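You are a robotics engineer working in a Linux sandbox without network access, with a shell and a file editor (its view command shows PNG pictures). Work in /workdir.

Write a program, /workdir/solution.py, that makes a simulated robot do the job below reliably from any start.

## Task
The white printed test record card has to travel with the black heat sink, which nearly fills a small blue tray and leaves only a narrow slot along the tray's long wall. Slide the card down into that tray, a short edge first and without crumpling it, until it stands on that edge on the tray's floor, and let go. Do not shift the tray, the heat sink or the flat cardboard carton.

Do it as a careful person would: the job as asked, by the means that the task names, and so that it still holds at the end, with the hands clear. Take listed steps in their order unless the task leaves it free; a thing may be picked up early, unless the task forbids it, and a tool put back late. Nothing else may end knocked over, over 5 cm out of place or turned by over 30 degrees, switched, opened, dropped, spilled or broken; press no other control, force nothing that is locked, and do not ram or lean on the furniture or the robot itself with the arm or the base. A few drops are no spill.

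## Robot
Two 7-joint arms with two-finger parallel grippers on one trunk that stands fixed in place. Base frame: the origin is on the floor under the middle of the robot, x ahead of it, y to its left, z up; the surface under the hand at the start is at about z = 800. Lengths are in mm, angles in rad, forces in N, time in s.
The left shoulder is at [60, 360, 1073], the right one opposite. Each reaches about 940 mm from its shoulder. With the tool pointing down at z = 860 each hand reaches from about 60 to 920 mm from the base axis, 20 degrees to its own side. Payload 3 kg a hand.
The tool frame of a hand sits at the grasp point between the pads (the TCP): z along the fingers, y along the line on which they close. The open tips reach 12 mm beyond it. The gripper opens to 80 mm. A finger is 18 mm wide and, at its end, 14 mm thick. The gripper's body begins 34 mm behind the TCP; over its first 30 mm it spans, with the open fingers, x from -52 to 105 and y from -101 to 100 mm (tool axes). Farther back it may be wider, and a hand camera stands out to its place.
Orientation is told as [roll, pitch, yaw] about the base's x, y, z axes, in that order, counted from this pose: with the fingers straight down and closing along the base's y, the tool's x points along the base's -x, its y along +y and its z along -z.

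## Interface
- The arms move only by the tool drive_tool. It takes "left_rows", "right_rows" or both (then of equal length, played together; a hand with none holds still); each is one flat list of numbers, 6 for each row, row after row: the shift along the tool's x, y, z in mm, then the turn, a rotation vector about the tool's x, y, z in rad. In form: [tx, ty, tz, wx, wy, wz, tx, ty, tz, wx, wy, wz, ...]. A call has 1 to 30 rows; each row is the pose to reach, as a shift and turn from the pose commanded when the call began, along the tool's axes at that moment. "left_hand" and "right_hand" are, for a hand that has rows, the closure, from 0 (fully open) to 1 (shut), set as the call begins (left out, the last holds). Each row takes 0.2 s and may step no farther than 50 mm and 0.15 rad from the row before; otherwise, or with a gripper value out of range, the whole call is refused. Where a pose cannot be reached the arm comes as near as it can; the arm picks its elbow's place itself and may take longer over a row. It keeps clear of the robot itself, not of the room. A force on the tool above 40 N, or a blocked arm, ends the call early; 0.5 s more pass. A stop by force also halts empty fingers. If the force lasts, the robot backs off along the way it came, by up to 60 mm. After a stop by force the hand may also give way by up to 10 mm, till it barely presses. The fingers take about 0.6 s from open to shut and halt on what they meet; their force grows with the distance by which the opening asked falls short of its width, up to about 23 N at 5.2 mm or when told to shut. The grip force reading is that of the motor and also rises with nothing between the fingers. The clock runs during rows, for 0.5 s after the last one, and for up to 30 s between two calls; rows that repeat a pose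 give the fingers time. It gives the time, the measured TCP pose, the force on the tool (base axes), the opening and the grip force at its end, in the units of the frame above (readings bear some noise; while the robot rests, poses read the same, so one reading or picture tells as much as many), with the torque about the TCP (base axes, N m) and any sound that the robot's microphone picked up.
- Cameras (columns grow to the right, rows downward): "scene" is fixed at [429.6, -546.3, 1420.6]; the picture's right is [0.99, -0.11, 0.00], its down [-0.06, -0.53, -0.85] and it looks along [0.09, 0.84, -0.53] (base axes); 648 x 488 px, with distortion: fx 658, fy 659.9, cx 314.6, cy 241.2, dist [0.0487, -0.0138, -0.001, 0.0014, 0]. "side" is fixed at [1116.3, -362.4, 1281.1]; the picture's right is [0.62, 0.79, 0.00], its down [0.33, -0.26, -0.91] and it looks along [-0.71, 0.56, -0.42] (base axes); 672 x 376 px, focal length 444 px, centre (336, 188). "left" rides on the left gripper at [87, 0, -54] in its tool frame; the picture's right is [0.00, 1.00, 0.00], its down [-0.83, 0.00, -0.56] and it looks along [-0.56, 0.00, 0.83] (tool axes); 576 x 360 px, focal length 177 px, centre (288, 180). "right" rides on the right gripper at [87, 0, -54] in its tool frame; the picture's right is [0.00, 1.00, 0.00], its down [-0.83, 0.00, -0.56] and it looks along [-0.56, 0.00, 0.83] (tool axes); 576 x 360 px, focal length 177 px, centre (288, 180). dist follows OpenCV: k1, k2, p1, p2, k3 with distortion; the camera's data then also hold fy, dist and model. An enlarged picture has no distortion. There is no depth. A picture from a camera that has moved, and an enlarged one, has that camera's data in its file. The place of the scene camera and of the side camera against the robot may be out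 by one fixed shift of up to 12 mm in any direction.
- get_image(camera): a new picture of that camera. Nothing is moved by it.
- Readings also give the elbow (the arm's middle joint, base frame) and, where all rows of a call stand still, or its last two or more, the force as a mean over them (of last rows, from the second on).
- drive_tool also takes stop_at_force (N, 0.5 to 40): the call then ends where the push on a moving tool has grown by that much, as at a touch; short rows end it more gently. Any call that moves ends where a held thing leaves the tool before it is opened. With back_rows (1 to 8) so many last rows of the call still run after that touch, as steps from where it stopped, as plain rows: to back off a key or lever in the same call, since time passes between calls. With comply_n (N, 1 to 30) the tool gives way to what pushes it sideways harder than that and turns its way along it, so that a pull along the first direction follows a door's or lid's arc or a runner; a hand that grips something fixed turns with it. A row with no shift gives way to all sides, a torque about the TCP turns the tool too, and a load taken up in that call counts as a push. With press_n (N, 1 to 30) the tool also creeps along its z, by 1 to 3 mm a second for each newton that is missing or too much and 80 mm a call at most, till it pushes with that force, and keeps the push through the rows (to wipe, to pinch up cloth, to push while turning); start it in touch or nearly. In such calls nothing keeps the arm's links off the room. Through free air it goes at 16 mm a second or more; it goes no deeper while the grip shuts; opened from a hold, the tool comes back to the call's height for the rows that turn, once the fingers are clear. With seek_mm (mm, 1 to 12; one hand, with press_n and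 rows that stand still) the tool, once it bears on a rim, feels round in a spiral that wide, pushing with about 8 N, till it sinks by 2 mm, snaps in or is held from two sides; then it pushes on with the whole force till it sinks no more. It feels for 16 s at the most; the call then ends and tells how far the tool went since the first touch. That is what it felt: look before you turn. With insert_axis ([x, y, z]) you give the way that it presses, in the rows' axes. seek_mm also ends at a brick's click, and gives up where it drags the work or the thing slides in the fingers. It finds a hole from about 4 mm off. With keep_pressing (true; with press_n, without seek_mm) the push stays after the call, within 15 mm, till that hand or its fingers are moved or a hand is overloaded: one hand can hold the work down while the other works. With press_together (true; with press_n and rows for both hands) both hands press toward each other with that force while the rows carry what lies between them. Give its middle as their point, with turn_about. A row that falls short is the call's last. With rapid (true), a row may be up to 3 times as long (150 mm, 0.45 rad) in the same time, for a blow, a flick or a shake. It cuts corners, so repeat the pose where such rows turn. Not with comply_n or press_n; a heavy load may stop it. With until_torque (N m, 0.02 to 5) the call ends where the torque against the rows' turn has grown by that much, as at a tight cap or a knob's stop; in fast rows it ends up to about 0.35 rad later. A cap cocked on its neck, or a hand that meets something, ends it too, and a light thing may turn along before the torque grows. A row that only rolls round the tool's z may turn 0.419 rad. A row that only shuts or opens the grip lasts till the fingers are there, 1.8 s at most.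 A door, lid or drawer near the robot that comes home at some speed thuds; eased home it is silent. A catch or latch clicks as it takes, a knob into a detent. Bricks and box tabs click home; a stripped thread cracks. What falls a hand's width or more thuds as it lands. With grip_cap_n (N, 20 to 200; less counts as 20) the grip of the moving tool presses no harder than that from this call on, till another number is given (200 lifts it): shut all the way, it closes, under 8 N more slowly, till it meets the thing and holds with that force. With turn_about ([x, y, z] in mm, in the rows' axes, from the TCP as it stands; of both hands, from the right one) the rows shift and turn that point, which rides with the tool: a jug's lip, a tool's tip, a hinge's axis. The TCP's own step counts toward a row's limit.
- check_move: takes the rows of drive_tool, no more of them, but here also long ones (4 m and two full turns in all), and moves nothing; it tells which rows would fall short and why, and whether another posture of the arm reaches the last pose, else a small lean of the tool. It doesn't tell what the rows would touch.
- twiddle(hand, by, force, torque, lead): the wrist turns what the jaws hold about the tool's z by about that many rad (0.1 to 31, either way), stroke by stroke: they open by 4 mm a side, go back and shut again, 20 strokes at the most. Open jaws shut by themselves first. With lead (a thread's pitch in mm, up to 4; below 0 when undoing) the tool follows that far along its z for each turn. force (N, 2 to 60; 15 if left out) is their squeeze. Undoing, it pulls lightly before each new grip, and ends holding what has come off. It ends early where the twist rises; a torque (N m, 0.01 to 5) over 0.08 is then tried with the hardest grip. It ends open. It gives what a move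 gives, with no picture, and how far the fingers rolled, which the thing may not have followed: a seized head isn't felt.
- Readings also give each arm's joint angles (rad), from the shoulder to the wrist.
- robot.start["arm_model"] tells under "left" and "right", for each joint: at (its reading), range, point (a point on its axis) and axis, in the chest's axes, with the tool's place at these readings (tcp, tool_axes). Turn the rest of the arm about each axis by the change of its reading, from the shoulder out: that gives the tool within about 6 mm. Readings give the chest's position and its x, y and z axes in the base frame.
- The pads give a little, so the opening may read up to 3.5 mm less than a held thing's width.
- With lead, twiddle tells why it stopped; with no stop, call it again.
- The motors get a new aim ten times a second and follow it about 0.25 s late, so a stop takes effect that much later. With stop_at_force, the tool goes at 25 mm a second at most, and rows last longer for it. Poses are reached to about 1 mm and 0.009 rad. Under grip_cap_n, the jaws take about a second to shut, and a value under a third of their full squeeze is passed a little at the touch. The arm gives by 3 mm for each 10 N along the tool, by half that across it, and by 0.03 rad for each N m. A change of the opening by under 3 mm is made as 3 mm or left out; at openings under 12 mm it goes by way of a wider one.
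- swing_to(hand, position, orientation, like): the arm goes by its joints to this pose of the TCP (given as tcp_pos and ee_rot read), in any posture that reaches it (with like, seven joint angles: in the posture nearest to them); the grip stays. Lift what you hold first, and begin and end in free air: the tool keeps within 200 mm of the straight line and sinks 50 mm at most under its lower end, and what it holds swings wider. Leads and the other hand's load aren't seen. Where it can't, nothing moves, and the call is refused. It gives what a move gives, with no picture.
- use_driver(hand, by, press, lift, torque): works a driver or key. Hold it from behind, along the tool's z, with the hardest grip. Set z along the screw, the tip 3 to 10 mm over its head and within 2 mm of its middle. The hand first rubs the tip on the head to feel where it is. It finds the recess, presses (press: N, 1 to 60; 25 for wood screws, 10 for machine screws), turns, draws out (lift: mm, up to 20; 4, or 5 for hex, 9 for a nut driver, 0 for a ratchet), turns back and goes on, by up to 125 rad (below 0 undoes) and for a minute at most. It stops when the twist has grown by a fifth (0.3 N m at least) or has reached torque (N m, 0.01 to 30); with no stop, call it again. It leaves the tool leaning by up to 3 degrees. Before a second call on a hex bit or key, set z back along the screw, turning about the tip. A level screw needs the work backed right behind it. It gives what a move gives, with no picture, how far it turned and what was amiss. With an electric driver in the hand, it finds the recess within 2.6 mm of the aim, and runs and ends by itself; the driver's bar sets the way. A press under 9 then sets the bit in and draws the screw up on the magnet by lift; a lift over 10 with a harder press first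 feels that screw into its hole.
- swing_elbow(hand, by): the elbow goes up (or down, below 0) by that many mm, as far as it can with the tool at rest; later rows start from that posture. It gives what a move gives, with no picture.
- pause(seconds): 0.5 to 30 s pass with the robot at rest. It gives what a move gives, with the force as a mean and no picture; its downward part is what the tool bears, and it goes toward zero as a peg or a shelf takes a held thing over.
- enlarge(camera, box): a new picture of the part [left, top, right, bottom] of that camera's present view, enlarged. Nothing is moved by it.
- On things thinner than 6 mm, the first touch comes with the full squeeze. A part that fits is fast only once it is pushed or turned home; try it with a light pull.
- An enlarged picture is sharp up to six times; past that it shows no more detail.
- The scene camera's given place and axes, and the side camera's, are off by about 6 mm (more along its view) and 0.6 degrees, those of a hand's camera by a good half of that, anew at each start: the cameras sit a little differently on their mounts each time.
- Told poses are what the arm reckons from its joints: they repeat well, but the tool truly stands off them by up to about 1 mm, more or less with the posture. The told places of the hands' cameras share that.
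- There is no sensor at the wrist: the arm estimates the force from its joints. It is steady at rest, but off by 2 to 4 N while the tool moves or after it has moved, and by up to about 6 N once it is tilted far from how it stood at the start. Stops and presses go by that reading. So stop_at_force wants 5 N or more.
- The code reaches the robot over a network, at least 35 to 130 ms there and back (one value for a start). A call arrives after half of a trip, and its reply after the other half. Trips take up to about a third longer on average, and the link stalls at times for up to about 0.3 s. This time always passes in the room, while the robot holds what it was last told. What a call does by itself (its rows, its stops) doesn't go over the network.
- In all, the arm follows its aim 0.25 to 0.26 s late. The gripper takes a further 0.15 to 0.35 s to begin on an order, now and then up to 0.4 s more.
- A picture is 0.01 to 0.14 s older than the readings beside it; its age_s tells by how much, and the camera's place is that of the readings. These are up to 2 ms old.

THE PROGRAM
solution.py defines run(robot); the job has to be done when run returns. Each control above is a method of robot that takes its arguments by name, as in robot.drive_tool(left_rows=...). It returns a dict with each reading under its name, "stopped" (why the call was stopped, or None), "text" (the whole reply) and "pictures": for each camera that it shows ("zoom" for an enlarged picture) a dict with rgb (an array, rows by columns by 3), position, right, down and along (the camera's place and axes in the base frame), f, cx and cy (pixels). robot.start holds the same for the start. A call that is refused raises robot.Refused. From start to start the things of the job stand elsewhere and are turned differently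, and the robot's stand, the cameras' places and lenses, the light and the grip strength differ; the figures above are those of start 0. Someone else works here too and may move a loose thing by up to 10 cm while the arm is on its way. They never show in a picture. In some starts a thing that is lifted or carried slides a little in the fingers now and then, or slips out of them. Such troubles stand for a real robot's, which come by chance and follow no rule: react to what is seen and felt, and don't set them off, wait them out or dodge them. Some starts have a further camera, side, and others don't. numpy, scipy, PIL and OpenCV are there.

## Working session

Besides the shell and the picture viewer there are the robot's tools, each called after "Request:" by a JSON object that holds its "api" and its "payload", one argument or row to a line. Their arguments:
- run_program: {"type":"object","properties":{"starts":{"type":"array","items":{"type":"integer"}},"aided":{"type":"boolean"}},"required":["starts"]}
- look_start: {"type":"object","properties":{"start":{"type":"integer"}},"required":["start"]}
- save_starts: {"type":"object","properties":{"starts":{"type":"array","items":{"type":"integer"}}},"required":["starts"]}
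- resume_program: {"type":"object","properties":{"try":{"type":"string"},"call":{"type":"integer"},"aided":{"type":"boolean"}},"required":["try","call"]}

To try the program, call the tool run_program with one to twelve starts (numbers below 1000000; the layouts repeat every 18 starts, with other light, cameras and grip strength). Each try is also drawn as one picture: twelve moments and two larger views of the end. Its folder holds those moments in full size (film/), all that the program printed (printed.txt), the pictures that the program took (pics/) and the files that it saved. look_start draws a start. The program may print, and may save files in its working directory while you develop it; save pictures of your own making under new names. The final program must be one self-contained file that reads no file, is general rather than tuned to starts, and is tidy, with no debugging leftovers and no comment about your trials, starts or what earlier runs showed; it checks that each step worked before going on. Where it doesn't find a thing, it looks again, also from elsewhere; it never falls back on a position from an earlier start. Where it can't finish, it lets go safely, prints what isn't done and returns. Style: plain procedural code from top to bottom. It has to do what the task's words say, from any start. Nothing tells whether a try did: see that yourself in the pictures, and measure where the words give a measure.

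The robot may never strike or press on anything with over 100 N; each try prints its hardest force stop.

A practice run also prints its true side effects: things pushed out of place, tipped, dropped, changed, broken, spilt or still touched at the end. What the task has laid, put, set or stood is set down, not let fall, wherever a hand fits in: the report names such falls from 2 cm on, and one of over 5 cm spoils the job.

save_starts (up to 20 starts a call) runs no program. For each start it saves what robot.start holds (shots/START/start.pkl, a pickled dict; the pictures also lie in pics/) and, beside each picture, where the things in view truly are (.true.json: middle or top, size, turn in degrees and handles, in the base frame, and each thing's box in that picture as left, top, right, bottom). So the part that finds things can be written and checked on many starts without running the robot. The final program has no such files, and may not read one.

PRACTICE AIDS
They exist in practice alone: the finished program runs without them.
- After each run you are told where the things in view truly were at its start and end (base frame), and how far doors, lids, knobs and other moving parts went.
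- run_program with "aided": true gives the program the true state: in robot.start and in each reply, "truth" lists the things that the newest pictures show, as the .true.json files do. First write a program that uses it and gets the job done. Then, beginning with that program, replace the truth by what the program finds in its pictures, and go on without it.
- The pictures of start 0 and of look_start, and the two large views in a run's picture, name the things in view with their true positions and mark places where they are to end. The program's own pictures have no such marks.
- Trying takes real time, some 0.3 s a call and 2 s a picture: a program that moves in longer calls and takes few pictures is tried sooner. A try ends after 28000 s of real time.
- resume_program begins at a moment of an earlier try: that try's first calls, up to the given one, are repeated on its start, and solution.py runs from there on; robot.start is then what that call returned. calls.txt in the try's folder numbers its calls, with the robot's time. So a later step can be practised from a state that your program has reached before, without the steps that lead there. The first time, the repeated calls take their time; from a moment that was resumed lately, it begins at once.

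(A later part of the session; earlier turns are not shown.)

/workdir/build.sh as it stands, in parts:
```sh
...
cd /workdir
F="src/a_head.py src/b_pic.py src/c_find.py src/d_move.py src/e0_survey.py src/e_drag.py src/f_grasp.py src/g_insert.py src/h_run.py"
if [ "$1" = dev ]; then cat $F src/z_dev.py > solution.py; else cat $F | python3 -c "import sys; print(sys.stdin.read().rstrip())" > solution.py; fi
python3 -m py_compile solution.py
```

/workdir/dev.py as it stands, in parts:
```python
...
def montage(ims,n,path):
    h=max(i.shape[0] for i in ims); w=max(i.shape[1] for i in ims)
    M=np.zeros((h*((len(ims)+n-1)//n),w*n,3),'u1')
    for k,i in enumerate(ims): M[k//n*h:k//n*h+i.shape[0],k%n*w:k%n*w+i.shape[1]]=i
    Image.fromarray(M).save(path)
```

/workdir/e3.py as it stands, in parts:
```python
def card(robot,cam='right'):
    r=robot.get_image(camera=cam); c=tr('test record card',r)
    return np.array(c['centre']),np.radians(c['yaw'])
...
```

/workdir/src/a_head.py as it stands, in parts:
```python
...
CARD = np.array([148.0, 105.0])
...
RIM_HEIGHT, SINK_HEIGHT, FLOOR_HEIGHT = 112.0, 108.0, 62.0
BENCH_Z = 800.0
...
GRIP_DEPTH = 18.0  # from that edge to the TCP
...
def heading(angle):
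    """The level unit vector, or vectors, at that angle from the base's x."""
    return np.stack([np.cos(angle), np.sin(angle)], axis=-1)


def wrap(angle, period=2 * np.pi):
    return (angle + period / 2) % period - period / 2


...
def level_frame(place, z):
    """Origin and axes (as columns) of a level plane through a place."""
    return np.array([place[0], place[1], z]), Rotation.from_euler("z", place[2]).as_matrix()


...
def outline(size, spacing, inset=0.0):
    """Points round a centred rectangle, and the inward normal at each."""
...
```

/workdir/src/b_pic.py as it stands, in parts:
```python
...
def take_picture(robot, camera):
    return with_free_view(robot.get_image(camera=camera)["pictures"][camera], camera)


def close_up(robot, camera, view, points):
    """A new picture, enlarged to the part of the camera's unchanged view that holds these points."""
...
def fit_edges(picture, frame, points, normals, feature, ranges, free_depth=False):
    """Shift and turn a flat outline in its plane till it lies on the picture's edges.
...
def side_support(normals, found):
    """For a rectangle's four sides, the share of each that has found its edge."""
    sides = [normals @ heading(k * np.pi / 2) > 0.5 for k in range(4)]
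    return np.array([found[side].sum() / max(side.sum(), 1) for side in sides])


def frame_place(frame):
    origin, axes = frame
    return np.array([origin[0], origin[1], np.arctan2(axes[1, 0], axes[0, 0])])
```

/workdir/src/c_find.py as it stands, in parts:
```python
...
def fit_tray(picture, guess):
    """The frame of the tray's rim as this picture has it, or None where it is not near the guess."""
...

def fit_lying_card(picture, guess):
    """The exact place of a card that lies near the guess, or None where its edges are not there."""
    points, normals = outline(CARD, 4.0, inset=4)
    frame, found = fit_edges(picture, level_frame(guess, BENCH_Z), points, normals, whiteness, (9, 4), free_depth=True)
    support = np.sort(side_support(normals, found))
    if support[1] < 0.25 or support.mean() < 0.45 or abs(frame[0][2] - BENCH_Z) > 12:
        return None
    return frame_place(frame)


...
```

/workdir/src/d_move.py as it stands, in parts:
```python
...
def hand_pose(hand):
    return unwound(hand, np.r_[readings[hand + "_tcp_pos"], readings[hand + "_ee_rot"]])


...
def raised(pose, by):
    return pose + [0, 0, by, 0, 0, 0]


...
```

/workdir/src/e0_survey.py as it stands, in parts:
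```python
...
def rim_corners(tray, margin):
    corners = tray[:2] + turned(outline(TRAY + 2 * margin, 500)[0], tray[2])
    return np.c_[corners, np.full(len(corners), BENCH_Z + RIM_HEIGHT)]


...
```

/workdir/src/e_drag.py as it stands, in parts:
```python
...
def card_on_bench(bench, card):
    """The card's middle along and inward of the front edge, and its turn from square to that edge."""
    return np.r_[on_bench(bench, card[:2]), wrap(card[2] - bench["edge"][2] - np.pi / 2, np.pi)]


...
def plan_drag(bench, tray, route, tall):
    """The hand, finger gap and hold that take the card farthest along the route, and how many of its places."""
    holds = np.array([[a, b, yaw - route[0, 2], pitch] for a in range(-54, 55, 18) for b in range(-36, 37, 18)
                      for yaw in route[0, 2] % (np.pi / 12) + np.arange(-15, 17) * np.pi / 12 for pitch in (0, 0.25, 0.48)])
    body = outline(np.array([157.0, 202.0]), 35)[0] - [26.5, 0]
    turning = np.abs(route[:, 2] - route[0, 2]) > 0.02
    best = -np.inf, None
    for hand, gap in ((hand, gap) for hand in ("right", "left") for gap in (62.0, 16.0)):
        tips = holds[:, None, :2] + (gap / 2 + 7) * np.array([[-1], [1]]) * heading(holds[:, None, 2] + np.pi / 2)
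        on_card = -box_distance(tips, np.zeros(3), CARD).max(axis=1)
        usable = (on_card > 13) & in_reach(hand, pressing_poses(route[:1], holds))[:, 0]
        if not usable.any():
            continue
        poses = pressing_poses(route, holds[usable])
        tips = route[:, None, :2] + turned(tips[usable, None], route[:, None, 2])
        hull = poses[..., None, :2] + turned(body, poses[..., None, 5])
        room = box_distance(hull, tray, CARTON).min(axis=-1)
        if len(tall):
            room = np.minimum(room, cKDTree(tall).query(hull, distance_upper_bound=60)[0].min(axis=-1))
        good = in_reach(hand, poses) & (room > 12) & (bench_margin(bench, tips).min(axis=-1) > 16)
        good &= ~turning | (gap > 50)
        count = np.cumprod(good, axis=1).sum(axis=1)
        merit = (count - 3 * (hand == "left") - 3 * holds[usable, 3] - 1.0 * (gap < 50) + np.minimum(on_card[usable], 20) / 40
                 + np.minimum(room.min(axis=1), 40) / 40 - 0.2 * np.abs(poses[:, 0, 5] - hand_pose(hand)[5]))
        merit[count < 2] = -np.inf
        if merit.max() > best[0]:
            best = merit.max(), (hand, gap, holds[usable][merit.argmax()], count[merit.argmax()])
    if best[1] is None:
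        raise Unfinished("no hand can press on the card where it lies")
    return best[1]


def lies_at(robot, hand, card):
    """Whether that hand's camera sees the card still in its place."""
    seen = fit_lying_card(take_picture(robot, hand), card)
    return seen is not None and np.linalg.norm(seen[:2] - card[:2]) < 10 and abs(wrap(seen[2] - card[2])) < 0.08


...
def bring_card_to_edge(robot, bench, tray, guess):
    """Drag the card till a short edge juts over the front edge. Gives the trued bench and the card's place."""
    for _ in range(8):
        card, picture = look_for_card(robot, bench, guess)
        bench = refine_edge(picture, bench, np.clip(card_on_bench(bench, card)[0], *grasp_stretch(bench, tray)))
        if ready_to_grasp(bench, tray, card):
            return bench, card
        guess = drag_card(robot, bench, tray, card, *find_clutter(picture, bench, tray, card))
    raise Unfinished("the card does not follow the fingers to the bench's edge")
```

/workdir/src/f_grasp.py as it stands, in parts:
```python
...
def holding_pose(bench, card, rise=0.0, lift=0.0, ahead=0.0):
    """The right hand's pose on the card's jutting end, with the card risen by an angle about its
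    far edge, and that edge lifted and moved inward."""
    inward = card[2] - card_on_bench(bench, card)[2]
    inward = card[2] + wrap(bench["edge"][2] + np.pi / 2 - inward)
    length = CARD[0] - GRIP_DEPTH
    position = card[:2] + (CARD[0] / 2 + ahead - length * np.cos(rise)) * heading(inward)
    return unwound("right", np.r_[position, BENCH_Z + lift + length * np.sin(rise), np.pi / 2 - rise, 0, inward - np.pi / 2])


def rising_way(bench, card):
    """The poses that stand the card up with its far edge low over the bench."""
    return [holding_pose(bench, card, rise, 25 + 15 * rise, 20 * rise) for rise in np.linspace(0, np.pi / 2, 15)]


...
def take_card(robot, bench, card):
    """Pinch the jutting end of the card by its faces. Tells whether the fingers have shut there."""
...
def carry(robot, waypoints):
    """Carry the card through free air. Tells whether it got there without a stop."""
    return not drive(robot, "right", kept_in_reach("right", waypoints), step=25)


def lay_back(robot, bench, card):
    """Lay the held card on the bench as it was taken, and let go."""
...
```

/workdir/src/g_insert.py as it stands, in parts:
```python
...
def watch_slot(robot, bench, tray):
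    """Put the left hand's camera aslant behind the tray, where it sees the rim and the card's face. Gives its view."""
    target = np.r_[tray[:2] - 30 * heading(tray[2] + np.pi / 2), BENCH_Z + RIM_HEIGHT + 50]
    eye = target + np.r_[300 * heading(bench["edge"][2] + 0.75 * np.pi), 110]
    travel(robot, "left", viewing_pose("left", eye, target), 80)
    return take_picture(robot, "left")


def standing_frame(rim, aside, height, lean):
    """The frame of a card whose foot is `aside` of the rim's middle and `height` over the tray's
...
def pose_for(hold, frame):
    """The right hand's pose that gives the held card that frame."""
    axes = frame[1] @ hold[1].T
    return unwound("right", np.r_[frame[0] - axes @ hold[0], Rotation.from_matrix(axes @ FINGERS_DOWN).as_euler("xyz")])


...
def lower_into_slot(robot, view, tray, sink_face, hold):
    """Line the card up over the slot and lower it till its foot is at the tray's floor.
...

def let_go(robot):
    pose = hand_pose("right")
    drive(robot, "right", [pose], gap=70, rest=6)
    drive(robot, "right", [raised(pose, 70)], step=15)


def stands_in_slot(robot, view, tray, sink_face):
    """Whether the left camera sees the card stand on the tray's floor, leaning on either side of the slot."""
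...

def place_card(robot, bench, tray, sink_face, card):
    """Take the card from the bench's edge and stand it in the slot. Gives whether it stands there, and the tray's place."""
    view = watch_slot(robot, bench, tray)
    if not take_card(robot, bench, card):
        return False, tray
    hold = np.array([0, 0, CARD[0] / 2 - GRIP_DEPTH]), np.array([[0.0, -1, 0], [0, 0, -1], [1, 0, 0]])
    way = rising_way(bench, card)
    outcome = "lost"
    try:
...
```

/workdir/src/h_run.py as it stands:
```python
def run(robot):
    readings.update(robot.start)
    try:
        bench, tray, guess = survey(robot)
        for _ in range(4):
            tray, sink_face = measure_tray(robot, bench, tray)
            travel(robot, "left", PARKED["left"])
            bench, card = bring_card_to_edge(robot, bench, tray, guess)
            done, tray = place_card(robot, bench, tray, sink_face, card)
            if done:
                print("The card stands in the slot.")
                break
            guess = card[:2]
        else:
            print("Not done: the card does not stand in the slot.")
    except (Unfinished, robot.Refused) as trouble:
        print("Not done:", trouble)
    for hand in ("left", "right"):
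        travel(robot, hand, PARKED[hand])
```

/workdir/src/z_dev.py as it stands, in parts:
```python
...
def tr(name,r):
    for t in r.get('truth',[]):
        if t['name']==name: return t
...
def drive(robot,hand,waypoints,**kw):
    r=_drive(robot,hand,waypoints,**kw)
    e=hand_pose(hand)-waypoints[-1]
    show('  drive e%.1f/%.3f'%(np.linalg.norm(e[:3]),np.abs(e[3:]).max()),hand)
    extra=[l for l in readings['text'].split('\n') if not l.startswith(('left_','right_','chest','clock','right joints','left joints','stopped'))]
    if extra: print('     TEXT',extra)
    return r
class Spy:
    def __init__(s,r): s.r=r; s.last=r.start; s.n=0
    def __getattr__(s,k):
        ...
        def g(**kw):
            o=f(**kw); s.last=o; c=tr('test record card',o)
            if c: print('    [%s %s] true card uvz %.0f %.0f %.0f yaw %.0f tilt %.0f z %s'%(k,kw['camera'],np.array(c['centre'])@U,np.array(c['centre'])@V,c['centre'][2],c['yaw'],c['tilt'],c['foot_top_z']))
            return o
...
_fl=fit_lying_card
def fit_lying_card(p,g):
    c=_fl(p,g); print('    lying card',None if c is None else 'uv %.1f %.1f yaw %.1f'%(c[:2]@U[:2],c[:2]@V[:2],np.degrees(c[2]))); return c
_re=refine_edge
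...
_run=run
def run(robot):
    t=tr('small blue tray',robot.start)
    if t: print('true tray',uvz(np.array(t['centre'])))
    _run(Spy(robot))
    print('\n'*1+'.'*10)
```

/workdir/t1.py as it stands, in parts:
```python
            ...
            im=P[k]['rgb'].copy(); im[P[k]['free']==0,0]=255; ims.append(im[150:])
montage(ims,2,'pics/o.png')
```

```bash
cd /workdir && cut -c1-190 runs/008_start14/printed.txt | head -85
```

```text
true tray 215.0 483.7 885.0
    bench ('364.9 -44.75', np.float64(-349.0), np.float64(557.0))
  drive e0.9/0.002 l t=8.8 uvz 230.8 488.5 1051.3 [-0.002  0.085 -0.782] F [-0.4, -0.2, -0.3] gap 79.9 q [0.26, -0.13, 0.13, 2.26, -0.02, 1.09, -0.39] 
    [get_image left] true card uvz 302 665 800 yaw 103 tilt 0 z [800.0, 800.0]
    [enlarge left] true card uvz 302 665 800 yaw 103 tilt 0 z [800.0, 800.0]
    tray 215.0 486.1 909.7 yaw -45.01
    sink 7.320547015330313
  drive e1.8/0.003 l t=12.4 uvz -19.9 586.3 1128.9 [ 0.002 -0.003 -0.002] F [-0.6, 2.2, -1.3] gap 79.9 q [-0.07, -0.68, -0.1, 2.55, -0.07, 1.27, -0.13] 
  drive e0.5/0.003 r t=14.7 uvz 264.0 585.8 1015.7 [ 0.    -0.21   0.279] F [-1.7, 0.0, 0.8] gap 79.9 q [0.76, 0.8, 0.15, 1.06, -0.25, 1.12, 0.67] 
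    [get_image right] true card uvz 302 665 800 yaw 103 tilt 0 z [800.0, 800.0]
    lying card uv 303.3 665.1 yaw -77.4
    edge v 365.7 ang -44.75 KEPT
    clutter 796 708 [(-21, 855), (106, 883), (197, 876), (70, 1060), (318, 883), (353, 989), (388, 1209)]
    drag left 62.0 [-18.     0.    -0.79   0.  ] 44 44 tall 708
  drive e1.2/0.005 r t=20.4 uvz 565.0 140.9 1129.2 [ 0.005  0.    -0.002] F [0.1, 1.2, -0.1] gap 79.9 q [0.26, -0.36, -0.12, 2.3, -0.04, 1.2, 0.17] 
  drive e1.1/0.006 l t=25.5 uvz 288.2 675.7 843.3 [ 2.000e-03  0.000e+00 -2.131e+00] F [1.2, 0.7, -1.0] gap 61.9 q [0.23, 0.55, -0.1, 1.92, 0.09, 0.68, -2.05] 
    [get_image left] true card uvz 361 675 800 yaw 102 tilt 0 z [800.0, 800.0]
    lying card None
  drive e1.3/0.002 l t=27.7 uvz 287.3 674.8 873.0 [ 0.000e+00  1.000e-03 -2.133e+00] F [0.2, 0.4, -0.7] gap 61.9 q [0.24, 0.49, -0.1, 1.92, 0.07, 0.73, -2.04] 
  drive e0.7/0.001 l t=32.7 uvz -21.1 587.5 1130.2 [0.001 0.    0.   ] F [0.3, 1.2, -0.5] gap 61.9 q [-0.05, -0.68, -0.12, 2.54, -0.08, 1.27, -0.13] 
  drive e1.6/0.003 r t=36.3 uvz 260.6 589.1 1014.1 [ 0.    -0.213  0.283] F [-0.7, -1.1, -1.0] gap 79.9 q [0.76, 0.82, 0.16, 1.04, -0.26, 1.12, 0.67] 
    [get_image right] true card uvz 387 680 800 yaw 102 tilt 0 z [800.0, 800.0]
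    lying card uv 389.0 679.1 yaw -78.2
    edge v 365.7 ang -44.75 KEPT
    clutter 725 633 [(7, 855), (63, 968), (261, 869), (311, 890), (318, 1025), (381, 1173), (417, 1294)]
    drag left 62.0 [-18.    18.     1.05   0.  ] 36 37 tall 633
  drive e1.5/0.003 r t=41.9 uvz 565.8 140.1 1130.7 [ 0.002 -0.003  0.002] F [0.4, 1.0, 0.9] gap 79.9 q [0.26, -0.36, -0.11, 2.3, -0.04, 1.2, 0.17] 
  drive e1.5/0.003 l t=45.9 uvz 384.2 702.7 843.1 [-0.003 -0.002 -0.318] F [0.7, 1.2, -0.6] gap 61.9 q [0.16, 0.81, 0.04, 1.46, -0.03, 0.88, -0.11] 
    [get_image left] true card uvz 387 680 800 yaw 102 tilt 0 z [800.0, 800.0]
    lying card uv 386.7 682.5 yaw -77.7
  drive e1.3/0.003 l t=47.1 uvz 383.8 703.9 819.4 [-0.003 -0.002 -0.318] F [0.4, -0.2, 0.4] gap 61.9 q [0.16, 0.85, 0.04, 1.45, -0.03, 0.84, -0.12] 
  drive e8.1/0.007 l t=48.6 uvz 384.0 704.6 812.8 [ 0.     0.007 -0.318] F [-0.4, 1.7, -1.0] gap 61.9 q [0.16, 0.87, 0.04, 1.44, -0.04, 0.85, -0.11] stopped in row 4 (left hand): the force o
    [get_image left] true card uvz 387 680 800 yaw 102 tilt 0 z [800.0, 800.0]
    lying card uv 387.3 682.7 yaw -77.6
  drive e1.1/0.011 l t=50.2 uvz 384.4 704.8 812.5 [ 0.    -0.011 -0.317] F [-4.5, 1.9, 16.8] gap 61.9 q [0.16, 0.86, 0.04, 1.45, -0.04, 0.82, -0.11] 
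  drive e1.5/0.002 l t=60.3 uvz 503.0 424.5 812.5 [ 0.002  0.002 -1.304] F [3.7, 3.9, 17.5] gap 61.7 q [0.42, 0.9, 0.25, 1.41, -0.26, 0.87, -0.56] 
  drive e11.8/0.007 l t=61.6 uvz 501.0 421.9 831.2 [-0.002  0.009 -1.306] F [0.3, 0.2, -2.6] gap 61.9 q [0.41, 0.86, 0.26, 1.42, -0.26, 0.9, -0.56] 
  drive e1.4/0.007 l t=66.0 uvz -21.7 587.7 1129.0 [-0.007  0.     0.001] F [-0.7, -0.1, 0.0] gap 61.9 q [-0.13, -0.67, -0.06, 2.54, -0.04, 1.27, -0.17] 
  drive e0.3/0.007 r t=68.2 uvz 478.7 405.2 988.8 [-0.007  0.085 -0.78 ] F [-0.3, -0.3, 2.0] gap 79.9 q [0.41, 0.38, 0.08, 1.76, 0.06, 1.03, 1.23] 
    [get_image right] true card uvz 486 431 800 yaw 81 tilt 0 z [800.0, 800.0]
    lying card uv 487.2 429.0 yaw 80.0
    edge v 362.7 ang -45.60 
    clutter 10 0 [(558, 671), (551, 678), (572, 671), (565, 678), (558, 685), (586, 671), (579, 678), (572, 685), (593, 678), (586, 685)]
    drag right 62.0 [18.    0.   -0.52  0.  ] 11 11 tall 0
  drive e1.7/0.010 r t=73.7 uvz 477.3 444.5 844.2 [-0.003 -0.01   0.873] F [-0.8, 0.4, 1.5] gap 61.9 q [0.3, 0.7, 0.25, 1.68, -0.22, 0.78, -0.22] 
    [get_image right] true card uvz 486 431 800 yaw 81 tilt 0 z [800.0, 800.0]
    lying card uv 487.0 431.3 yaw 80.0
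  drive e1.2/0.002 r t=74.9 uvz 476.4 443.9 819.6 [-0.002  0.     0.871] F [-0.7, -0.4, 1.0] gap 61.9 q [0.31, 0.74, 0.24, 1.67, -0.23, 0.76, -0.21] 
  drive e8.2/0.001 r t=76.4 uvz 477.5 443.6 812.9 [0.    0.    0.871] F [-1.1, -0.6, 1.4] gap 61.9 q [0.31, 0.76, 0.23, 1.66, -0.24, 0.74, -0.22] stopped in row 4 (right hand): the force on 
    [get_image right] true card uvz 486 431 800 yaw 81 tilt 0 z [800.0, 800.0]
    lying card uv 487.1 432.3 yaw 80.1
  drive e1.3/0.002 r t=78.0 uvz 477.1 445.0 812.7 [-0.002  0.     0.871] F [-2.8, -3.7, 15.7] gap 61.9 q [0.31, 0.76, 0.23, 1.66, -0.24, 0.75, -0.22] 
  drive e3.1/0.010 r t=81.8 uvz 484.5 413.8 812.7 [ 0.    -0.01   0.255] F [3.7, 4.3, 16.4] gap 61.9 q [0.39, 0.68, 0.11, 1.8, -0.12, 0.66, 0.31] 
  drive e12.3/0.014 r t=83.1 uvz 484.3 409.5 831.2 [-0.004  0.004  0.253] F [-0.7, 0.7, -0.6] gap 61.9 q [0.39, 0.63, 0.12, 1.82, -0.11, 0.7, 0.31] 
  drive e1.0/0.004 r t=86.5 uvz 480.5 392.8 989.1 [ 0.001  0.087 -0.794] F [1.2, 0.0, 0.1] gap 79.9 q [0.44, 0.34, 0.03, 1.82, 0.09, 1.01, 1.22] 
    [get_image right] true card uvz 485 393 800 yaw 54 tilt 0 z [800.0, 800.0]
    lying card uv 485.6 391.5 yaw 53.2
    edge v 362.3 ang -45.67 
    clutter 10 0 [(558, 671), (551, 678), (572, 671), (565, 678), (558, 685), (586, 671), (579, 678), (572, 685), (593, 678), (586, 685)]
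    drag right 62.0 [18.    0.   -0.52  0.  ] 5 5 tall 0
  drive e0.8/0.002 r t=91.0 uvz 482.7 409.6 843.3 [0.002 0.    0.405] F [-1.0, 0.5, 0.7] gap 61.9 q [0.36, 0.61, 0.14, 1.82, -0.12, 0.72, 0.16] 
    [get_image right] true card uvz 485 393 800 yaw 54 tilt 0 z [800.0, 800.0]
    lying card uv 486.2 393.4 yaw 53.3
  drive e0.7/0.002 r t=92.2 uvz 483.1 408.6 820.9 [0.002 0.    0.405] F [0.1, 0.2, 1.1] gap 61.9 q [0.37, 0.65, 0.14, 1.82, -0.13, 0.68, 0.17] 
  drive e8.2/0.002 r t=93.8 uvz 483.2 409.5 812.9 [0.002 0.    0.405] F [-1.3, 0.5, -0.2] gap 61.9 q [0.37, 0.67, 0.13, 1.82, -0.13, 0.67, 0.17] stopped in row 4 (right hand): the force on t
    [get_image right] true card uvz 485 393 800 yaw 54 tilt 0 z [800.0, 800.0]
    lying card uv 486.3 394.1 yaw 53.3
  drive e1.9/0.005 r t=95.4 uvz 483.8 411.0 812.6 [ 0.    -0.005  0.405] F [-3.9, -0.9, 17.2] gap 61.9 q [0.37, 0.67, 0.13, 1.81, -0.13, 0.66, 0.17] 
  drive e3.7/0.011 r t=97.2 uvz 484.6 414.0 812.7 [ 0.    -0.011  0.252] F [2.7, 4.4, 15.7] gap 61.9 q [0.4, 0.68, 0.1, 1.8, -0.1, 0.66, 0.31] 
  drive e12.2/0.013 r t=98.5 uvz 485.1 408.3 831.9 [-0.005  0.002  0.246] F [-0.4, 1.8, -0.6] gap 61.9 q [0.4, 0.63, 0.1, 1.82, -0.1, 0.7, 0.31] 
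  drive e1.4/0.003 r t=102.0 uvz 479.1 393.7 989.3 [ 0.     0.086 -0.796] F [0.6, 0.2, 0.4] gap 79.9 q [0.46, 0.35, 0.01, 1.81, 0.09, 1.01, 1.22] 
    [get_image right] true card uvz 484 394 800 yaw 45 tilt 0 z [800.0, 800.0]
    lying card uv 484.5 392.2 yaw 44.2
    edge v 362.6 ang -45.61 
  drive e0.5/0.003 l t=107.4 uvz 75.1 599.3 1096.4 [-0.002 -0.796 -1.58 ] F [-1.9, 0.9, -1.6] gap 79.9 q [0.75, -0.54, -0.98, 2.41, 0.37, 1.2, -1.87] 
    [get_image left] true card uvz 484 394 800 yaw 45 tilt 0 z [800.0, 800.0]
  drive e1.2/0.004 r t=111.3 uvz 482.9 280.1 890.3 [ 1.571  0.    -0.803] F [3.5, -2.0, 1.4] gap 40.1 q [0.2, 0.35, 0.03, 2.61, 2.6, 1.41, -1.49] 
    [get_image right] true card uvz 484 394 800 yaw 45 tilt 0 z [800.0, 800.0]
    lying card uv 484.7 393.6 yaw 44.8
  drive e1.0/0.002 r t=113.0 uvz 482.9 282.2 799.6 [ 1.573  0.002 -0.801] F [2.0, -3.9, 2.2] gap 40.1 q [0.19, 0.66, 0.02, 2.48, 2.58, 1.57, -1.58] 
  drive e0.6/0.007 r t=115.8 uvz 483.2 336.4 800.1 [ 1.572  0.002 -0.792] F [1.3, -2.2, 1.6] gap 40.1 q [0.22, 0.7, 0.06, 2.34, 2.63, 1.46, -1.56] 
  drive e0.8/0.003 r t=117.7 uvz 484.3 335.7 800.3 [ 1.569 -0.003 -0.801] F [1.6, -1.6, 2.8] gap 0.0 q [0.24, 0.7, 0.05, 2.34, 2.65, 1.47, -1.56] 
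  drive e0.3/0.006 r t=118.9 uvz 483.8 336.2 824.7 [ 1.565 -0.005 -0.801] F [1.2, -2.2, 0.8] gap 0.0 q [0.24, 0.62, 0.05, 2.38, 2.65, 1.43, -1.54] 
  drive e0.6/0.005 r t=122.6 uvz 485.7 481.2 976.5 [ 0.117  0.004 -0.796] F [0.1, 1.2, 1.0] gap 0.0 q [0.75, 0.57, -0.3, 1.55, 0.24, 0.94, 1.17] 
  drive e0.4/0.007 r t=127.2 uvz 215.3 454.3 1070.2 [-0.007 -0.004 -0.789] F [-0.2, 0.2, -1.5] gap 0.0 q [1.07, 0.39, -0.2, 1.54, 0.08, 1.23, 1.65] 
```

```bash
cd /workdir && cat > mont.py <<'EOF'
import sys,glob
from dev import *
run=sys.argv[1]; pat=sys.argv[2:] 
n=3
if pat and pat[0].startswith('n='): n=int(pat[0][2:]); pat=pat[1:]
sc=1
if pat and pat[0].startswith('s='): sc=float(pat[0][2:]); pat=pat[1:]
d=(glob.glob(f'runs/{run}')+glob.glob(f'runs/{run}_*'))[0]
fs=[]
for p in pat or ['*']: fs+=sorted(glob.glob(f'{d}/pics/{p}.png'))
ims=[]
for f in fs:
    im=np.array(Image.open(f).convert('RGB'))
    if sc!=1: im=cv2.resize(im,None,fx=sc,fy=sc,interpolation=cv2.INTER_AREA)
    cv2.putText(im,f.split('/')[-1][:-4],(3,14),0,.5,(255,0,0),1); ims.append(im)
montage(ims,n,'pics/o.png'); print(len(fs))
EOF
ls runs/008_start16/pics | grep png | tr '\n' ' '; cat lib.py; python3 mont.py 008_start16 n=3 s=0.75 '0[0-5]*right'
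```

```text
000_left.png 000_right.png 000_scene.png 000_side.png 003_left.png 004_zoom.png 008_right.png 012_right.png 016_right.png 025_right.png 029_right.png 033_right.png 038_right.png 042_right.png 046_right.png 054_right.png 056_right.png 060_right.png 066_right.png 068_left.png 071_right.png 080_zoom.png 082_zoom.png 084_zoom.png 086_zoom.png 089_zoom.png 092_zoom.png from dev import *
import dev
for n in ['a_head','b_pic','c_find','d_move','e0_survey','e_drag','f_grasp','g_insert']: exec(open('/workdir/src/'+n+'.py').read())
def lp(f):
    p=loadpic(f); p['free']=np.ones(p['rgb'].shape[:2],'u1'); return p
12
```

View /workdir/pics/o.png

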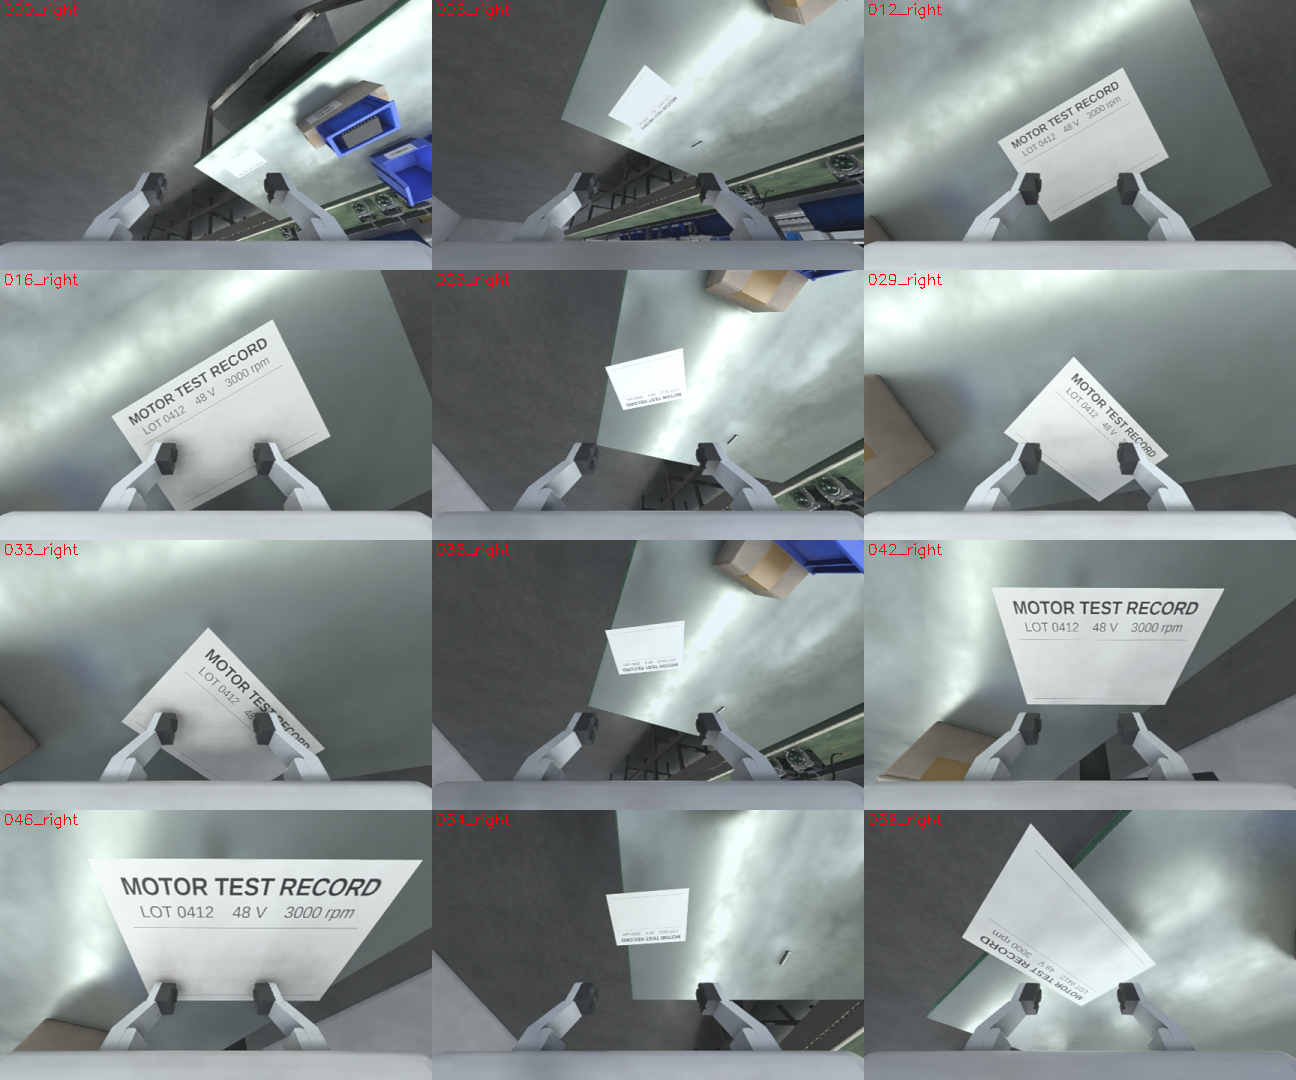

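```bash
cd /workdir && rm -f src/c2.py src/z_main1.py && python3 - <<'EOF'
import re
def sub(f,a,b):
    s=open(f).read(); assert a in s,(f,a); open(f,'w').write(s.replace(a,b))
sub('src/c_find.py','''def fit_lying_card(picture, guess):
    """The exact place of a card that lies near the guess, or None where its edges are not there."""
    points, normals = outline(CARD, 4.0, inset=4)
    frame, found = fit_edges(picture, level_frame(guess, BENCH_Z), points, normals, whiteness, (9, 4), free_depth=True)
    support = np.sort(side_support(normals, found))
    if support[1] < 0.25 or support.mean() < 0.45 or abs(frame[0][2] - BENCH_Z) > 12:
        return None
    return frame_place(frame)
''','''def fit_lying_card(picture, guess, sides=3):
    """The exact place of a card that lies near the guess, or None where too few of its sides are there."""
    points, normals = outline(CARD, 4.0, inset=4)
    frame = level_frame(guess, BENCH_Z)
    frame, found = fit_edges(picture, frame, points, normals, whiteness, (9, 4), free_depth=True)
    support = side_support(normals, found)
    weakest = min(support[0::2].max(), support[1::2].max(), np.sort(support)[-sides])
    if weakest < 0.25 or support.sum() < 0.6 * sides or abs(frame[0][2] - BENCH_Z) > 12:
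        return None
    return frame_place(frame)
''')
sub('src/e_drag.py','fit_lying_card(take_picture(robot, hand), card)','fit_lying_card(take_picture(robot, hand), card, sides=2)')
sub('src/e_drag.py','for gap in (62.0, 16.0)','for gap in (78.0, 62.0, 16.0)')
sub('src/e_drag.py','''        merit[count < 2] = -np.inf
''','''        merit += 7 * (gap > 70) * np.abs(route[count - 1, 2] - route[0, 2])
        merit[count < 2] = -np.inf
''')
sub('src/e_drag.py','for _ in range(8):','for _ in range(12):')
sub('src/f_grasp.py','''    inward = card[2] - card_on_bench(bench, card)[2]
    inward = card[2] + wrap(bench["edge"][2] + np.pi / 2 - inward)
''','''    inward = bench["edge"][2] + np.pi / 2 + card_on_bench(bench, card)[2]
''')
sub('src/g_insert.py','''def let_go(robot):
    pose = hand_pose("right")
    drive(robot, "right", [pose], gap=70, rest=6)
    drive(robot, "right", [raised(pose, 70)], step=15)
''','''def let_go(robot, tray):
    """Let the standing card over on to the heat sink by degrees, so that its foot does not skid, and lift the hand off."""
    pose = hand_pose("right")
    over = pose + np.r_[6 * heading(tray[2] + np.pi / 2), 0, 0, 0, 0]
    drive(robot, "right", [pose], gap=12, rest=4)
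    drive(robot, "right", [over], step=1.2)
    for gap in (16, 22, 50):
        drive(robot, "right", [over], gap=gap, rest=3)
    drive(robot, "right", [raised(over, 70)], step=15)
''')
s=open('src/g_insert.py').read()
i=s.index('def place_card')
s=s[:i]+'''def carry_into_slot(robot, view, tray, sink_face, way):
    """Stand the held card up along the way, carry it over the slot and lower it. Tells whether it is down."""
    hold = np.array([0, 0, CARD[0] / 2 - GRIP_DEPTH]), np.array([[0.0, -1, 0], [0, 0, -1], [1, 0, 0]])
    rim = level_frame(tray, BENCH_Z + RIM_HEIGHT)
    over = pose_for(hold, standing_frame(rim, sink_face - 9, RIM_HEIGHT - FLOOR_HEIGHT + 28, 0))
    if drive(robot, "right", way[:1], step=10) or not carry(robot, way + [raised(way[-1], over[2] - way[-1][2]), over]):
        return False
    for _ in range(4):
        outcome = lower_into_slot(robot, view, tray, sink_face, hold)
        print("OUTCOME", outcome)
        if outcome != "blocked":
            break
        now = hand_pose("right")
        if not carry(robot, [raised(now, over[2] - now[2]), over]):
            break
    return outcome == "down"


def place_card(robot, bench, tray, sink_face, card):
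    """Take the card from the bench's edge and stand it in the slot, or else lay it back. Tells whether it stands there."""
    view = watch_slot(robot, bench, tray)
    if fit_tray(close_up(robot, "left", view, rim_corners(tray, 25)), tray) is None or not take_card(robot, bench, card):
        return False
    down = False
    try:
        down = carry_into_slot(robot, view, tray, sink_face, rising_way(bench, card))
    finally:
        if down:
            let_go(robot, tray)
        else:
            lay_back(robot, bench, card)
    return stands_in_slot(robot, view, tray, sink_face)


'''
open('src/g_insert.py','w').write(s)
sub('src/h_run.py','''            done, tray = place_card(robot, bench, tray, sink_face, card)
            if done:
''','''            if place_card(robot, bench, tray, sink_face, card):
''')
sub('src/z_dev.py','''def fit_lying_card(p,g):
    c=_fl(p,g);''','''def fit_lying_card(p,g,sides=3):
    c=_fl(p,g,sides);''')
sub('src/z_dev.py','''            if c: print(''','''            t=tr('small blue tray',o)
            if t and s.tray is not None and np.linalg.norm(np.array(t['centre'])-s.tray)>0.9: print('    TRAYMOVED',t['centre'],s.tray)
            if t: s.tray=np.array(t['centre'])
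            if c: print(''')
sub('src/z_dev.py','s.last=r.start; s.n=0','s.last=r.start; s.n=0; s.tray=None')
sub('src/z_dev.py',"print('\\n'*1+'.'*10)","open('log.txt','w').write('\\n'.join(LOG)); _print('\\n'.join(l[:150] for l in LOG if any(k in l for k in ('OUTCOME','Not done','stands in','TRAYMOVED','TEXT','None','drag ')))[-1200:])")
s=open('src/z_dev.py').read()
s='''LOG=[]
_print=print
def print(*a): LOG.append(' '.join(str(x) for x in a))
'''+s
s=s.replace("    _run(Spy(robot))\n    open(","    try: _run(Spy(robot))\n    except Exception:\n        import traceback; LOG.append('Not done '+traceback.format_exc()); _print(LOG[-1])\n    open(")
open('src/z_dev.py','w').write(s)
EOF
./build.sh dev; tail -12 src/z_dev.py
```

```text
    return f,s
_sb=spot_bench
def spot_bench(p):
    b=_sb(p); print('    bench',b and ('%.1f %.2f'%(b['edge'][:2]@V[:2],np.degrees(b['edge'][2])),b['left'],b['right'])); return b
_run=run
def run(robot):
    t=tr('small blue tray',robot.start)
    if t: print('true tray',uvz(np.array(t['centre'])))
    try: _run(Spy(robot))
    except Exception:
        import traceback; LOG.append('Not done '+traceback.format_exc()); _print(LOG[-1])
    open('log.txt','w').write('\n'.join(LOG)); _print('\n'.join(l[:150] for l in LOG if any(k in l for k in ('OUTCOME','Not done','stands in','TRAYMOVED','TEXT','None','drag ')))[-1200:])
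```

Request:
{"api": "run_program", "payload": {
  "starts": [1,2,3,4,5,6,7,8,9,10,11,12],
  "aided": true
}}

```text
start 1: the program ran to its end; ended at 113 s after 65 calls; force stops 0; side effects: none; picture: runs/009_start1/film.png
truly, at the start (base frame, mm): test record card middle [815.0, -213.0, 800.0], turned 174.0 degrees; small box top [648.0, 153.0, 862.0], turned -45.0 degrees; heat sink middle [653.0, 158.0, 885.0], turned -45.0 degrees; small blue tray middle [648.0, 153.0, 885.0], turned -45.0 degrees; flat carton middle [646.0, 151.0, 829.0], turned -45.0 degrees
truly, at the end (base frame, mm): test record card middle [631.0, 139.0, 936.0], turned 45.0 degrees; small box top [648.0, 153.0, 862.0], turned -45.0 degrees; heat sink middle [653.0, 158.0, 885.0], turned -45.0 degrees; small blue tray middle [648.0, 153.0, 885.0], turned -45.0 degrees
    drag right 78.0 [18.    0.   -0.79  0.  ] 21 22 tall 0
    drag right 78.0 [18.    0.   -0.79  0.  ] 4 5 tall 0
    drag right 62.0 [18.    0.   -0.79  0.  ] 3 3 tall 0
OUTCOME down
The card stands in the slot.

start 2: the program ran to its end; ended at 101 s after 56 calls; force stops 0; side effects: none; picture: runs/009_start2/film.png
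truly, at the start (base frame, mm): test record card middle [749.0, -105.0, 800.0], turned 141.0 degrees; small box top [629.0, 125.0, 862.0], turned -45.0 degrees; heat sink middle [634.0, 130.0, 885.0], turned -45.0 degrees; small blue tray middle [629.0, 125.0, 885.0], turned -45.0 degrees; flat carton middle [627.0, 123.0, 829.0], turned -45.0 degrees
truly, at the end (base frame, mm): test record card middle [612.0, 111.0, 936.0], turned 44.0 degrees; small box top [629.0, 125.0, 862.0], turned -45.0 degrees
    drag right 78.0 [18.    0.    1.05  0.  ] 20 21 tall 0
    drag right 62.0 [ 0.    0.   -0.26  0.  ] 5 5 tall 0
OUTCOME down
The card stands in the slot.

start 3: the program ran to its end; ended at 104 s after 57 calls; force stops 0; side effects: none; picture: runs/009_start3/film.png
truly, at the start (base frame, mm): test record card middle [811.0, -122.0, 800.0], turned -127.0 degrees; small box top [469.0, 144.0, 862.0], turned -45.0 degrees; heat sink middle [474.0, 149.0, 885.0], turned -45.0 degrees; small blue tray middle [469.0, 144.0, 885.0], turned -45.0 degrees; flat carton middle [467.0, 142.0, 829.0], turned -45.0 degrees; parts bin middle [778.0, 432.0, 863.0], turned -45.0 degrees
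truly, at the end (base frame, mm): test record card middle [452.0, 131.0, 936.0], turned 45.0 degrees; small box top [469.0, 144.0, 862.0], turned -45.0 degrees; heat sink middle [474.0, 149.0, 885.0], turned -45.0 degrees; small blue tray middle [469.0, 144.0, 885.0], turned -45.0 degrees; flat carton middle [467.0, 142.0, 829.0], turned -45.0 degrees; blue screw tray middle [650.0, 580.0, 831.0], turned -45.0 degrees
    drag right 78.0 [18.    0.    2.36  0.25] 16 17 tall 0
    drag right 62.0 [18.    0.   -0.79  0.  ] 5 5 tall 0
OUTCOME down
The card stands in the slot.

start 4: the program ran to its end; ended at 121 s after 67 calls; force stops 0; side effects: none; picture: runs/009_start4/film.png
truly, at the start (base frame, mm): test record card middle [861.0, -142.0, 800.0], turned 172.0 degrees; small box top [639.0, 144.0, 862.0], turned -45.0 degrees; heat sink middle [644.0, 149.0, 885.0], turned -45.0 degrees; small blue tray middle [639.0, 144.0, 885.0], turned -45.0 degrees; flat carton middle [637.0, 142.0, 829.0], turned -45.0 degrees
truly, at the end (base frame, mm): test record card middle [624.0, 130.0, 936.0], turned 45.0 degrees; small box top [639.0, 144.0, 862.0], turned -45.0 degrees; heat sink middle [644.0, 149.0, 885.0], turned -45.0 degrees; small blue tray middle [639.0, 144.0, 885.0], turned -45.0 degrees
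    drag right 62.0 [0.   0.   2.88 0.48] 23 23 tall 0
    drag right 78.0 [18.    0.   -0.79  0.  ] 5 6 tall 0
    drag right 62.0 [18.    0.   -0.79  0.  ] 3 3 tall 0
OUTCOME down
The card stands in the slot.

start 5: the program ran to its end; ended at 90 s after 55 calls; force stops 0; side effects: none; picture: runs/009_start5/film.png
truly, at the start (base frame, mm): test record card middle [742.0, -84.0, 800.0], turned -94.0 degrees; small box top [521.0, 162.0, 862.0], turned -45.0 degrees; heat sink middle [526.0, 167.0, 885.0], turned -45.0 degrees; small blue tray middle [521.0, 162.0, 885.0], turned -45.0 degrees; flat carton middle [519.0, 160.0, 829.0], turned -45.0 degrees; parts bin middle [813.0, 467.0, 863.0], turned -45.0 degrees; blue screw tray middle [686.0, 615.0, 831.0], turned -45.0 degrees
truly, at the end (base frame, mm): test record card middle [507.0, 147.0, 936.0], turned 45.0 degrees; small box top [521.0, 162.0, 862.0], turned -45.0 degrees; heat sink middle [526.0, 167.0, 885.0], turned -45.0 degrees; small blue tray middle [521.0, 162.0, 885.0], turned -45.0 degrees; flat carton middle [519.0, 160.0, 829.0], turned -45.0 degrees
    drag right 78.0 [18.    0.   -2.09  0.  ] 13 14 tall 0
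    drag right 62.0 [18.    0.   -0.79  0.  ] 4 4 tall 0
OUTCOME down
The card stands in the slot.

start 6: the program ran to its end; ended at 84 s after 50 calls; force stops 0; side effects: none; picture: runs/009_start6/film.png
truly, at the start (base frame, mm): test record card middle [803.0, -186.0, 800.0], turned 49.0 degrees; small box top [640.0, 75.0, 862.0], turned -45.0 degrees; heat sink middle [645.0, 80.0, 885.0], turned -45.0 degrees; small blue tray middle [640.0, 75.0, 885.0], turned -45.0 degrees; flat carton middle [638.0, 72.0, 829.0], turned -45.0 degrees
truly, at the end (base frame, mm): test record card middle [624.0, 61.0, 936.0], turned -135.0 degrees; small box top [640.0, 75.0, 862.0], turned -45.0 degrees; blue screw tray middle [686.0, 545.0, 831.0], turned -45.0 degrees
    drag right 62.0 [18.    0.   -2.36  0.  ] 11 11 tall 0
    lying card None
    drag right 62.0 [18.    0.   -2.36  0.  ] 7 7 tall 0
OUTCOME down
The card stands in the slot.

start 7: the program ran to its end; ended at 363 s after 158 calls; force stops 0; side effects: none; picture: runs/009_start7/film.png
truly, at the start (base frame, mm): test record card middle [817.0, 12.0, 800.0], turned -167.0 degrees; small box top [578.0, 105.0, 862.0], turned -45.0 degrees; heat sink middle [583.0, 110.0, 885.0], turned -45.0 degrees; small blue tray middle [578.0, 105.0, 885.0], turned -45.0 degrees; flat carton middle [576.0, 103.0, 829.0], turned -45.0 degrees; parts bin middle [778.0, 502.0, 863.0], turned -45.0 degrees
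truly, at the end (base frame, mm): test record card middle [521.0, 80.0, 935.0], turned 38.0 degrees; small box top [536.0, 94.0, 862.0], turned -53.0 degrees; heat sink middle [542.0, 97.0, 885.0], turned -53.0 degrees; small blue tray middle [536.0, 94.0, 885.0], turned -53.0 degrees
o far: 2']
     TEXT ['hardest press of base, trunk or arm so far: 42 N', 'stops so far: 2']
     TEXT ['hardest press of base, trunk or arm so far: 42 N', 'stops so far: 2']
     TEXT ['hardest press of base, trunk or arm so far: 42 N', 'stops so far: 2']
     TEXT ['hardest press of base, trunk or arm so far: 42 N', 'stops so far: 2']
     TEXT ['hardest press of base, trunk or arm so far: 42 N', 'stops so far: 2']
     TEXT ['hardest press of base, trunk or arm so far: 42 N', 'stops so far: 2']
OUTCOME down
     TEXT ['hardest press of base, trunk or arm so far: 42 N', 'stops so far: 2']
     TEXT ['hardest press of base, trunk or arm so far: 42 N', 'stops so far: 2']
     TEXT ['hardest press of base, trunk or arm so far: 42 N', 'stops so far: 2']
     TEXT ['hardest press of base, trunk or arm so far: 42 N', 'stops so far: 2']
     TEXT ['hardest press of base, trunk or arm so far: 42 N', 'stops so far: 2']
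     TEXT ['hardest press of base, trunk or arm so far: 42 N', 'stops so far: 2']
The card stands in the slot.
     TEXT ['hardest press of base, trunk or arm so far: 42 N', 'stops so far: 2']
     TEXT ['hardest press of base, trunk or arm so far: 42 N', 'stops so far: 2']

start 8: the program ran to its end; ended at 111 s after 57 calls; force stops 0; side effects: none; picture: runs/009_start8/film.png
truly, at the start (base frame, mm): test record card middle [845.0, -175.0, 800.0], turned 57.0 degrees; small box top [546.0, 51.0, 862.0], turned -45.0 degrees; heat sink middle [551.0, 56.0, 885.0], turned -45.0 degrees; small blue tray middle [546.0, 51.0, 885.0], turned -45.0 degrees; flat carton middle [544.0, 49.0, 829.0], turned -45.0 degrees
truly, at the end (base frame, mm): test record card middle [531.0, 37.0, 936.0], turned -135.0 degrees; small box top [546.0, 51.0, 862.0], turned -45.0 degrees; small blue tray middle [546.0, 51.0, 885.0], turned -45.0 degrees; heat sink middle [551.0, 56.0, 885.0], turned -45.0 degrees
    drag right 78.0 [18.    0.    2.36  0.25] 14 15 tall 0
    drag right 62.0 [ 0.    0.   -0.26  0.  ] 4 4 tall 0
OUTCOME down
The card stands in the slot.

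start 9: the program ran to its end; ended at 144 s after 72 calls; force stops 0; side effects: none; picture: runs/009_start9/film.png
truly, at the start (base frame, mm): test record card middle [849.0, -175.0, 800.0], turned 172.0 degrees; small box top [568.0, 115.0, 862.0], turned -45.0 degrees; heat sink middle [573.0, 120.0, 885.0], turned -45.0 degrees; small blue tray middle [568.0, 115.0, 885.0], turned -45.0 degrees; flat carton middle [566.0, 113.0, 829.0], turned -45.0 degrees
truly, at the end (base frame, mm): test record card middle [716.0, -155.0, 800.0], turned -135.0 degrees; small box top [568.0, 115.0, 862.0], turned -45.0 degrees; heat sink middle [573.0, 120.0, 885.0], turned -45.0 degrees; small blue tray middle [568.0, 115.0, 885.0], turned -45.0 degrees
    drag right 78.0 [0.   0.   2.36 0.48] 20 22 tall 0
    drag right 62.0 [18.    0.   -0.79  0.  ] 6 6 tall 0
Not done: the card does not stand in the slot.

start 10: the program ran to its end; ended at 151 s after 76 calls; force stops 0; side effects: none; picture: runs/009_start10/film.png
truly, at the start (base frame, mm): test record card middle [791.0, 94.0, 800.0], turned 129.0 degrees; small box top [525.0, 229.0, 862.0], turned -45.0 degrees; heat sink middle [530.0, 234.0, 885.0], turned -45.0 degrees; small blue tray middle [525.0, 229.0, 885.0], turned -45.0 degrees; flat carton middle [522.0, 227.0, 829.0], turned -45.0 degrees; blue screw tray middle [721.0, 651.0, 831.0], turned -45.0 degrees; parts bin middle [848.0, 502.0, 863.0], turned -45.0 degrees
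truly, at the end (base frame, mm): test record card middle [508.0, 215.0, 936.0], turned -135.0 degrees; small box top [525.0, 229.0, 862.0], turned -45.0 degrees; heat sink middle [530.0, 234.0, 885.0], turned -45.0 degrees; small blue tray middle [525.0, 229.0, 885.0], turned -45.0 degrees; flat carton middle [522.0, 227.0, 829.0], turned -45.0 degrees
    drag right 78.0 [-18.     0.     4.19   0.48] 29 30 tall 135
    lying card None
    drag left 78.0 [  0.   -18.    -1.57   0.48] 27 32 tall 130
    drag right 78.0 [18.    0.   -0.79  0.  ] 6 7 tall 0
    drag right 62.0 [18.    0.   -0.79  0.  ] 3 3 tall 0
OUTCOME down
The card stands in the slot.

start 11: the program ran to its end; ended at 100 s after 56 calls; force stops 0; side effects: none; picture: runs/009_start11/film.png
truly, at the start (base frame, mm): test record card middle [805.0, -185.0, 800.0], turned 137.0 degrees; small box top [526.0, 157.0, 862.0], turned -45.0 degrees; heat sink middle [531.0, 162.0, 885.0], turned -45.0 degrees; small blue tray middle [526.0, 157.0, 885.0], turned -45.0 degrees; flat carton middle [524.0, 155.0, 829.0], turned -45.0 degrees
truly, at the end (base frame, mm): test record card middle [511.0, 143.0, 936.0], turned 45.0 degrees; small box top [526.0, 157.0, 862.0], turned -45.0 degrees; heat sink middle [531.0, 162.0, 885.0], turned -45.0 degrees; small blue tray middle [526.0, 157.0, 885.0], turned -45.0 degrees; flat carton middle [524.0, 155.0, 829.0], turned -45.0 degrees
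    drag right 78.0 [18.    0.    0.79  0.  ] 25 26 tall 0
    drag right 62.0 [18.    0.   -0.79  0.  ] 4 4 tall 0
OUTCOME down
The card stands in the slot.

start 12: the program ran to its end; ended at 129 s after 64 calls; force stops 0; side effects: none; picture: runs/009_start12/film.png
truly, at the start (base frame, mm): test record card middle [805.0, 40.0, 800.0], turned 66.0 degrees; heat sink middle [552.0, 212.0, 885.0], turned -45.0 degrees; small blue tray middle [547.0, 207.0, 885.0], turned -45.0 degrees; flat carton middle [544.0, 205.0, 829.0], turned -45.0 degrees
truly, at the end (base frame, mm): test record card middle [532.0, 193.0, 936.0], turned -135.0 degrees; small box top [547.0, 207.0, 862.0], turned -45.0 degrees; heat sink middle [552.0, 212.0, 885.0], turned -45.0 degrees; small blue tray middle [547.0, 207.0, 885.0], turned -45.0 degrees; flat carton middle [544.0, 205.0, 829.0], turned -45.0 degrees
    drag right 78.0 [18.    0.    2.36  0.48] 18 19 tall 9
    lying card None
    drag left 78.0 [18.    0.   -2.09  0.  ] 23 24 tall 0
    drag right 62.0 [18.    0.   -0.52  0.  ] 5 5 tall 0
OUTCOME down
The card stands in the slot.
```

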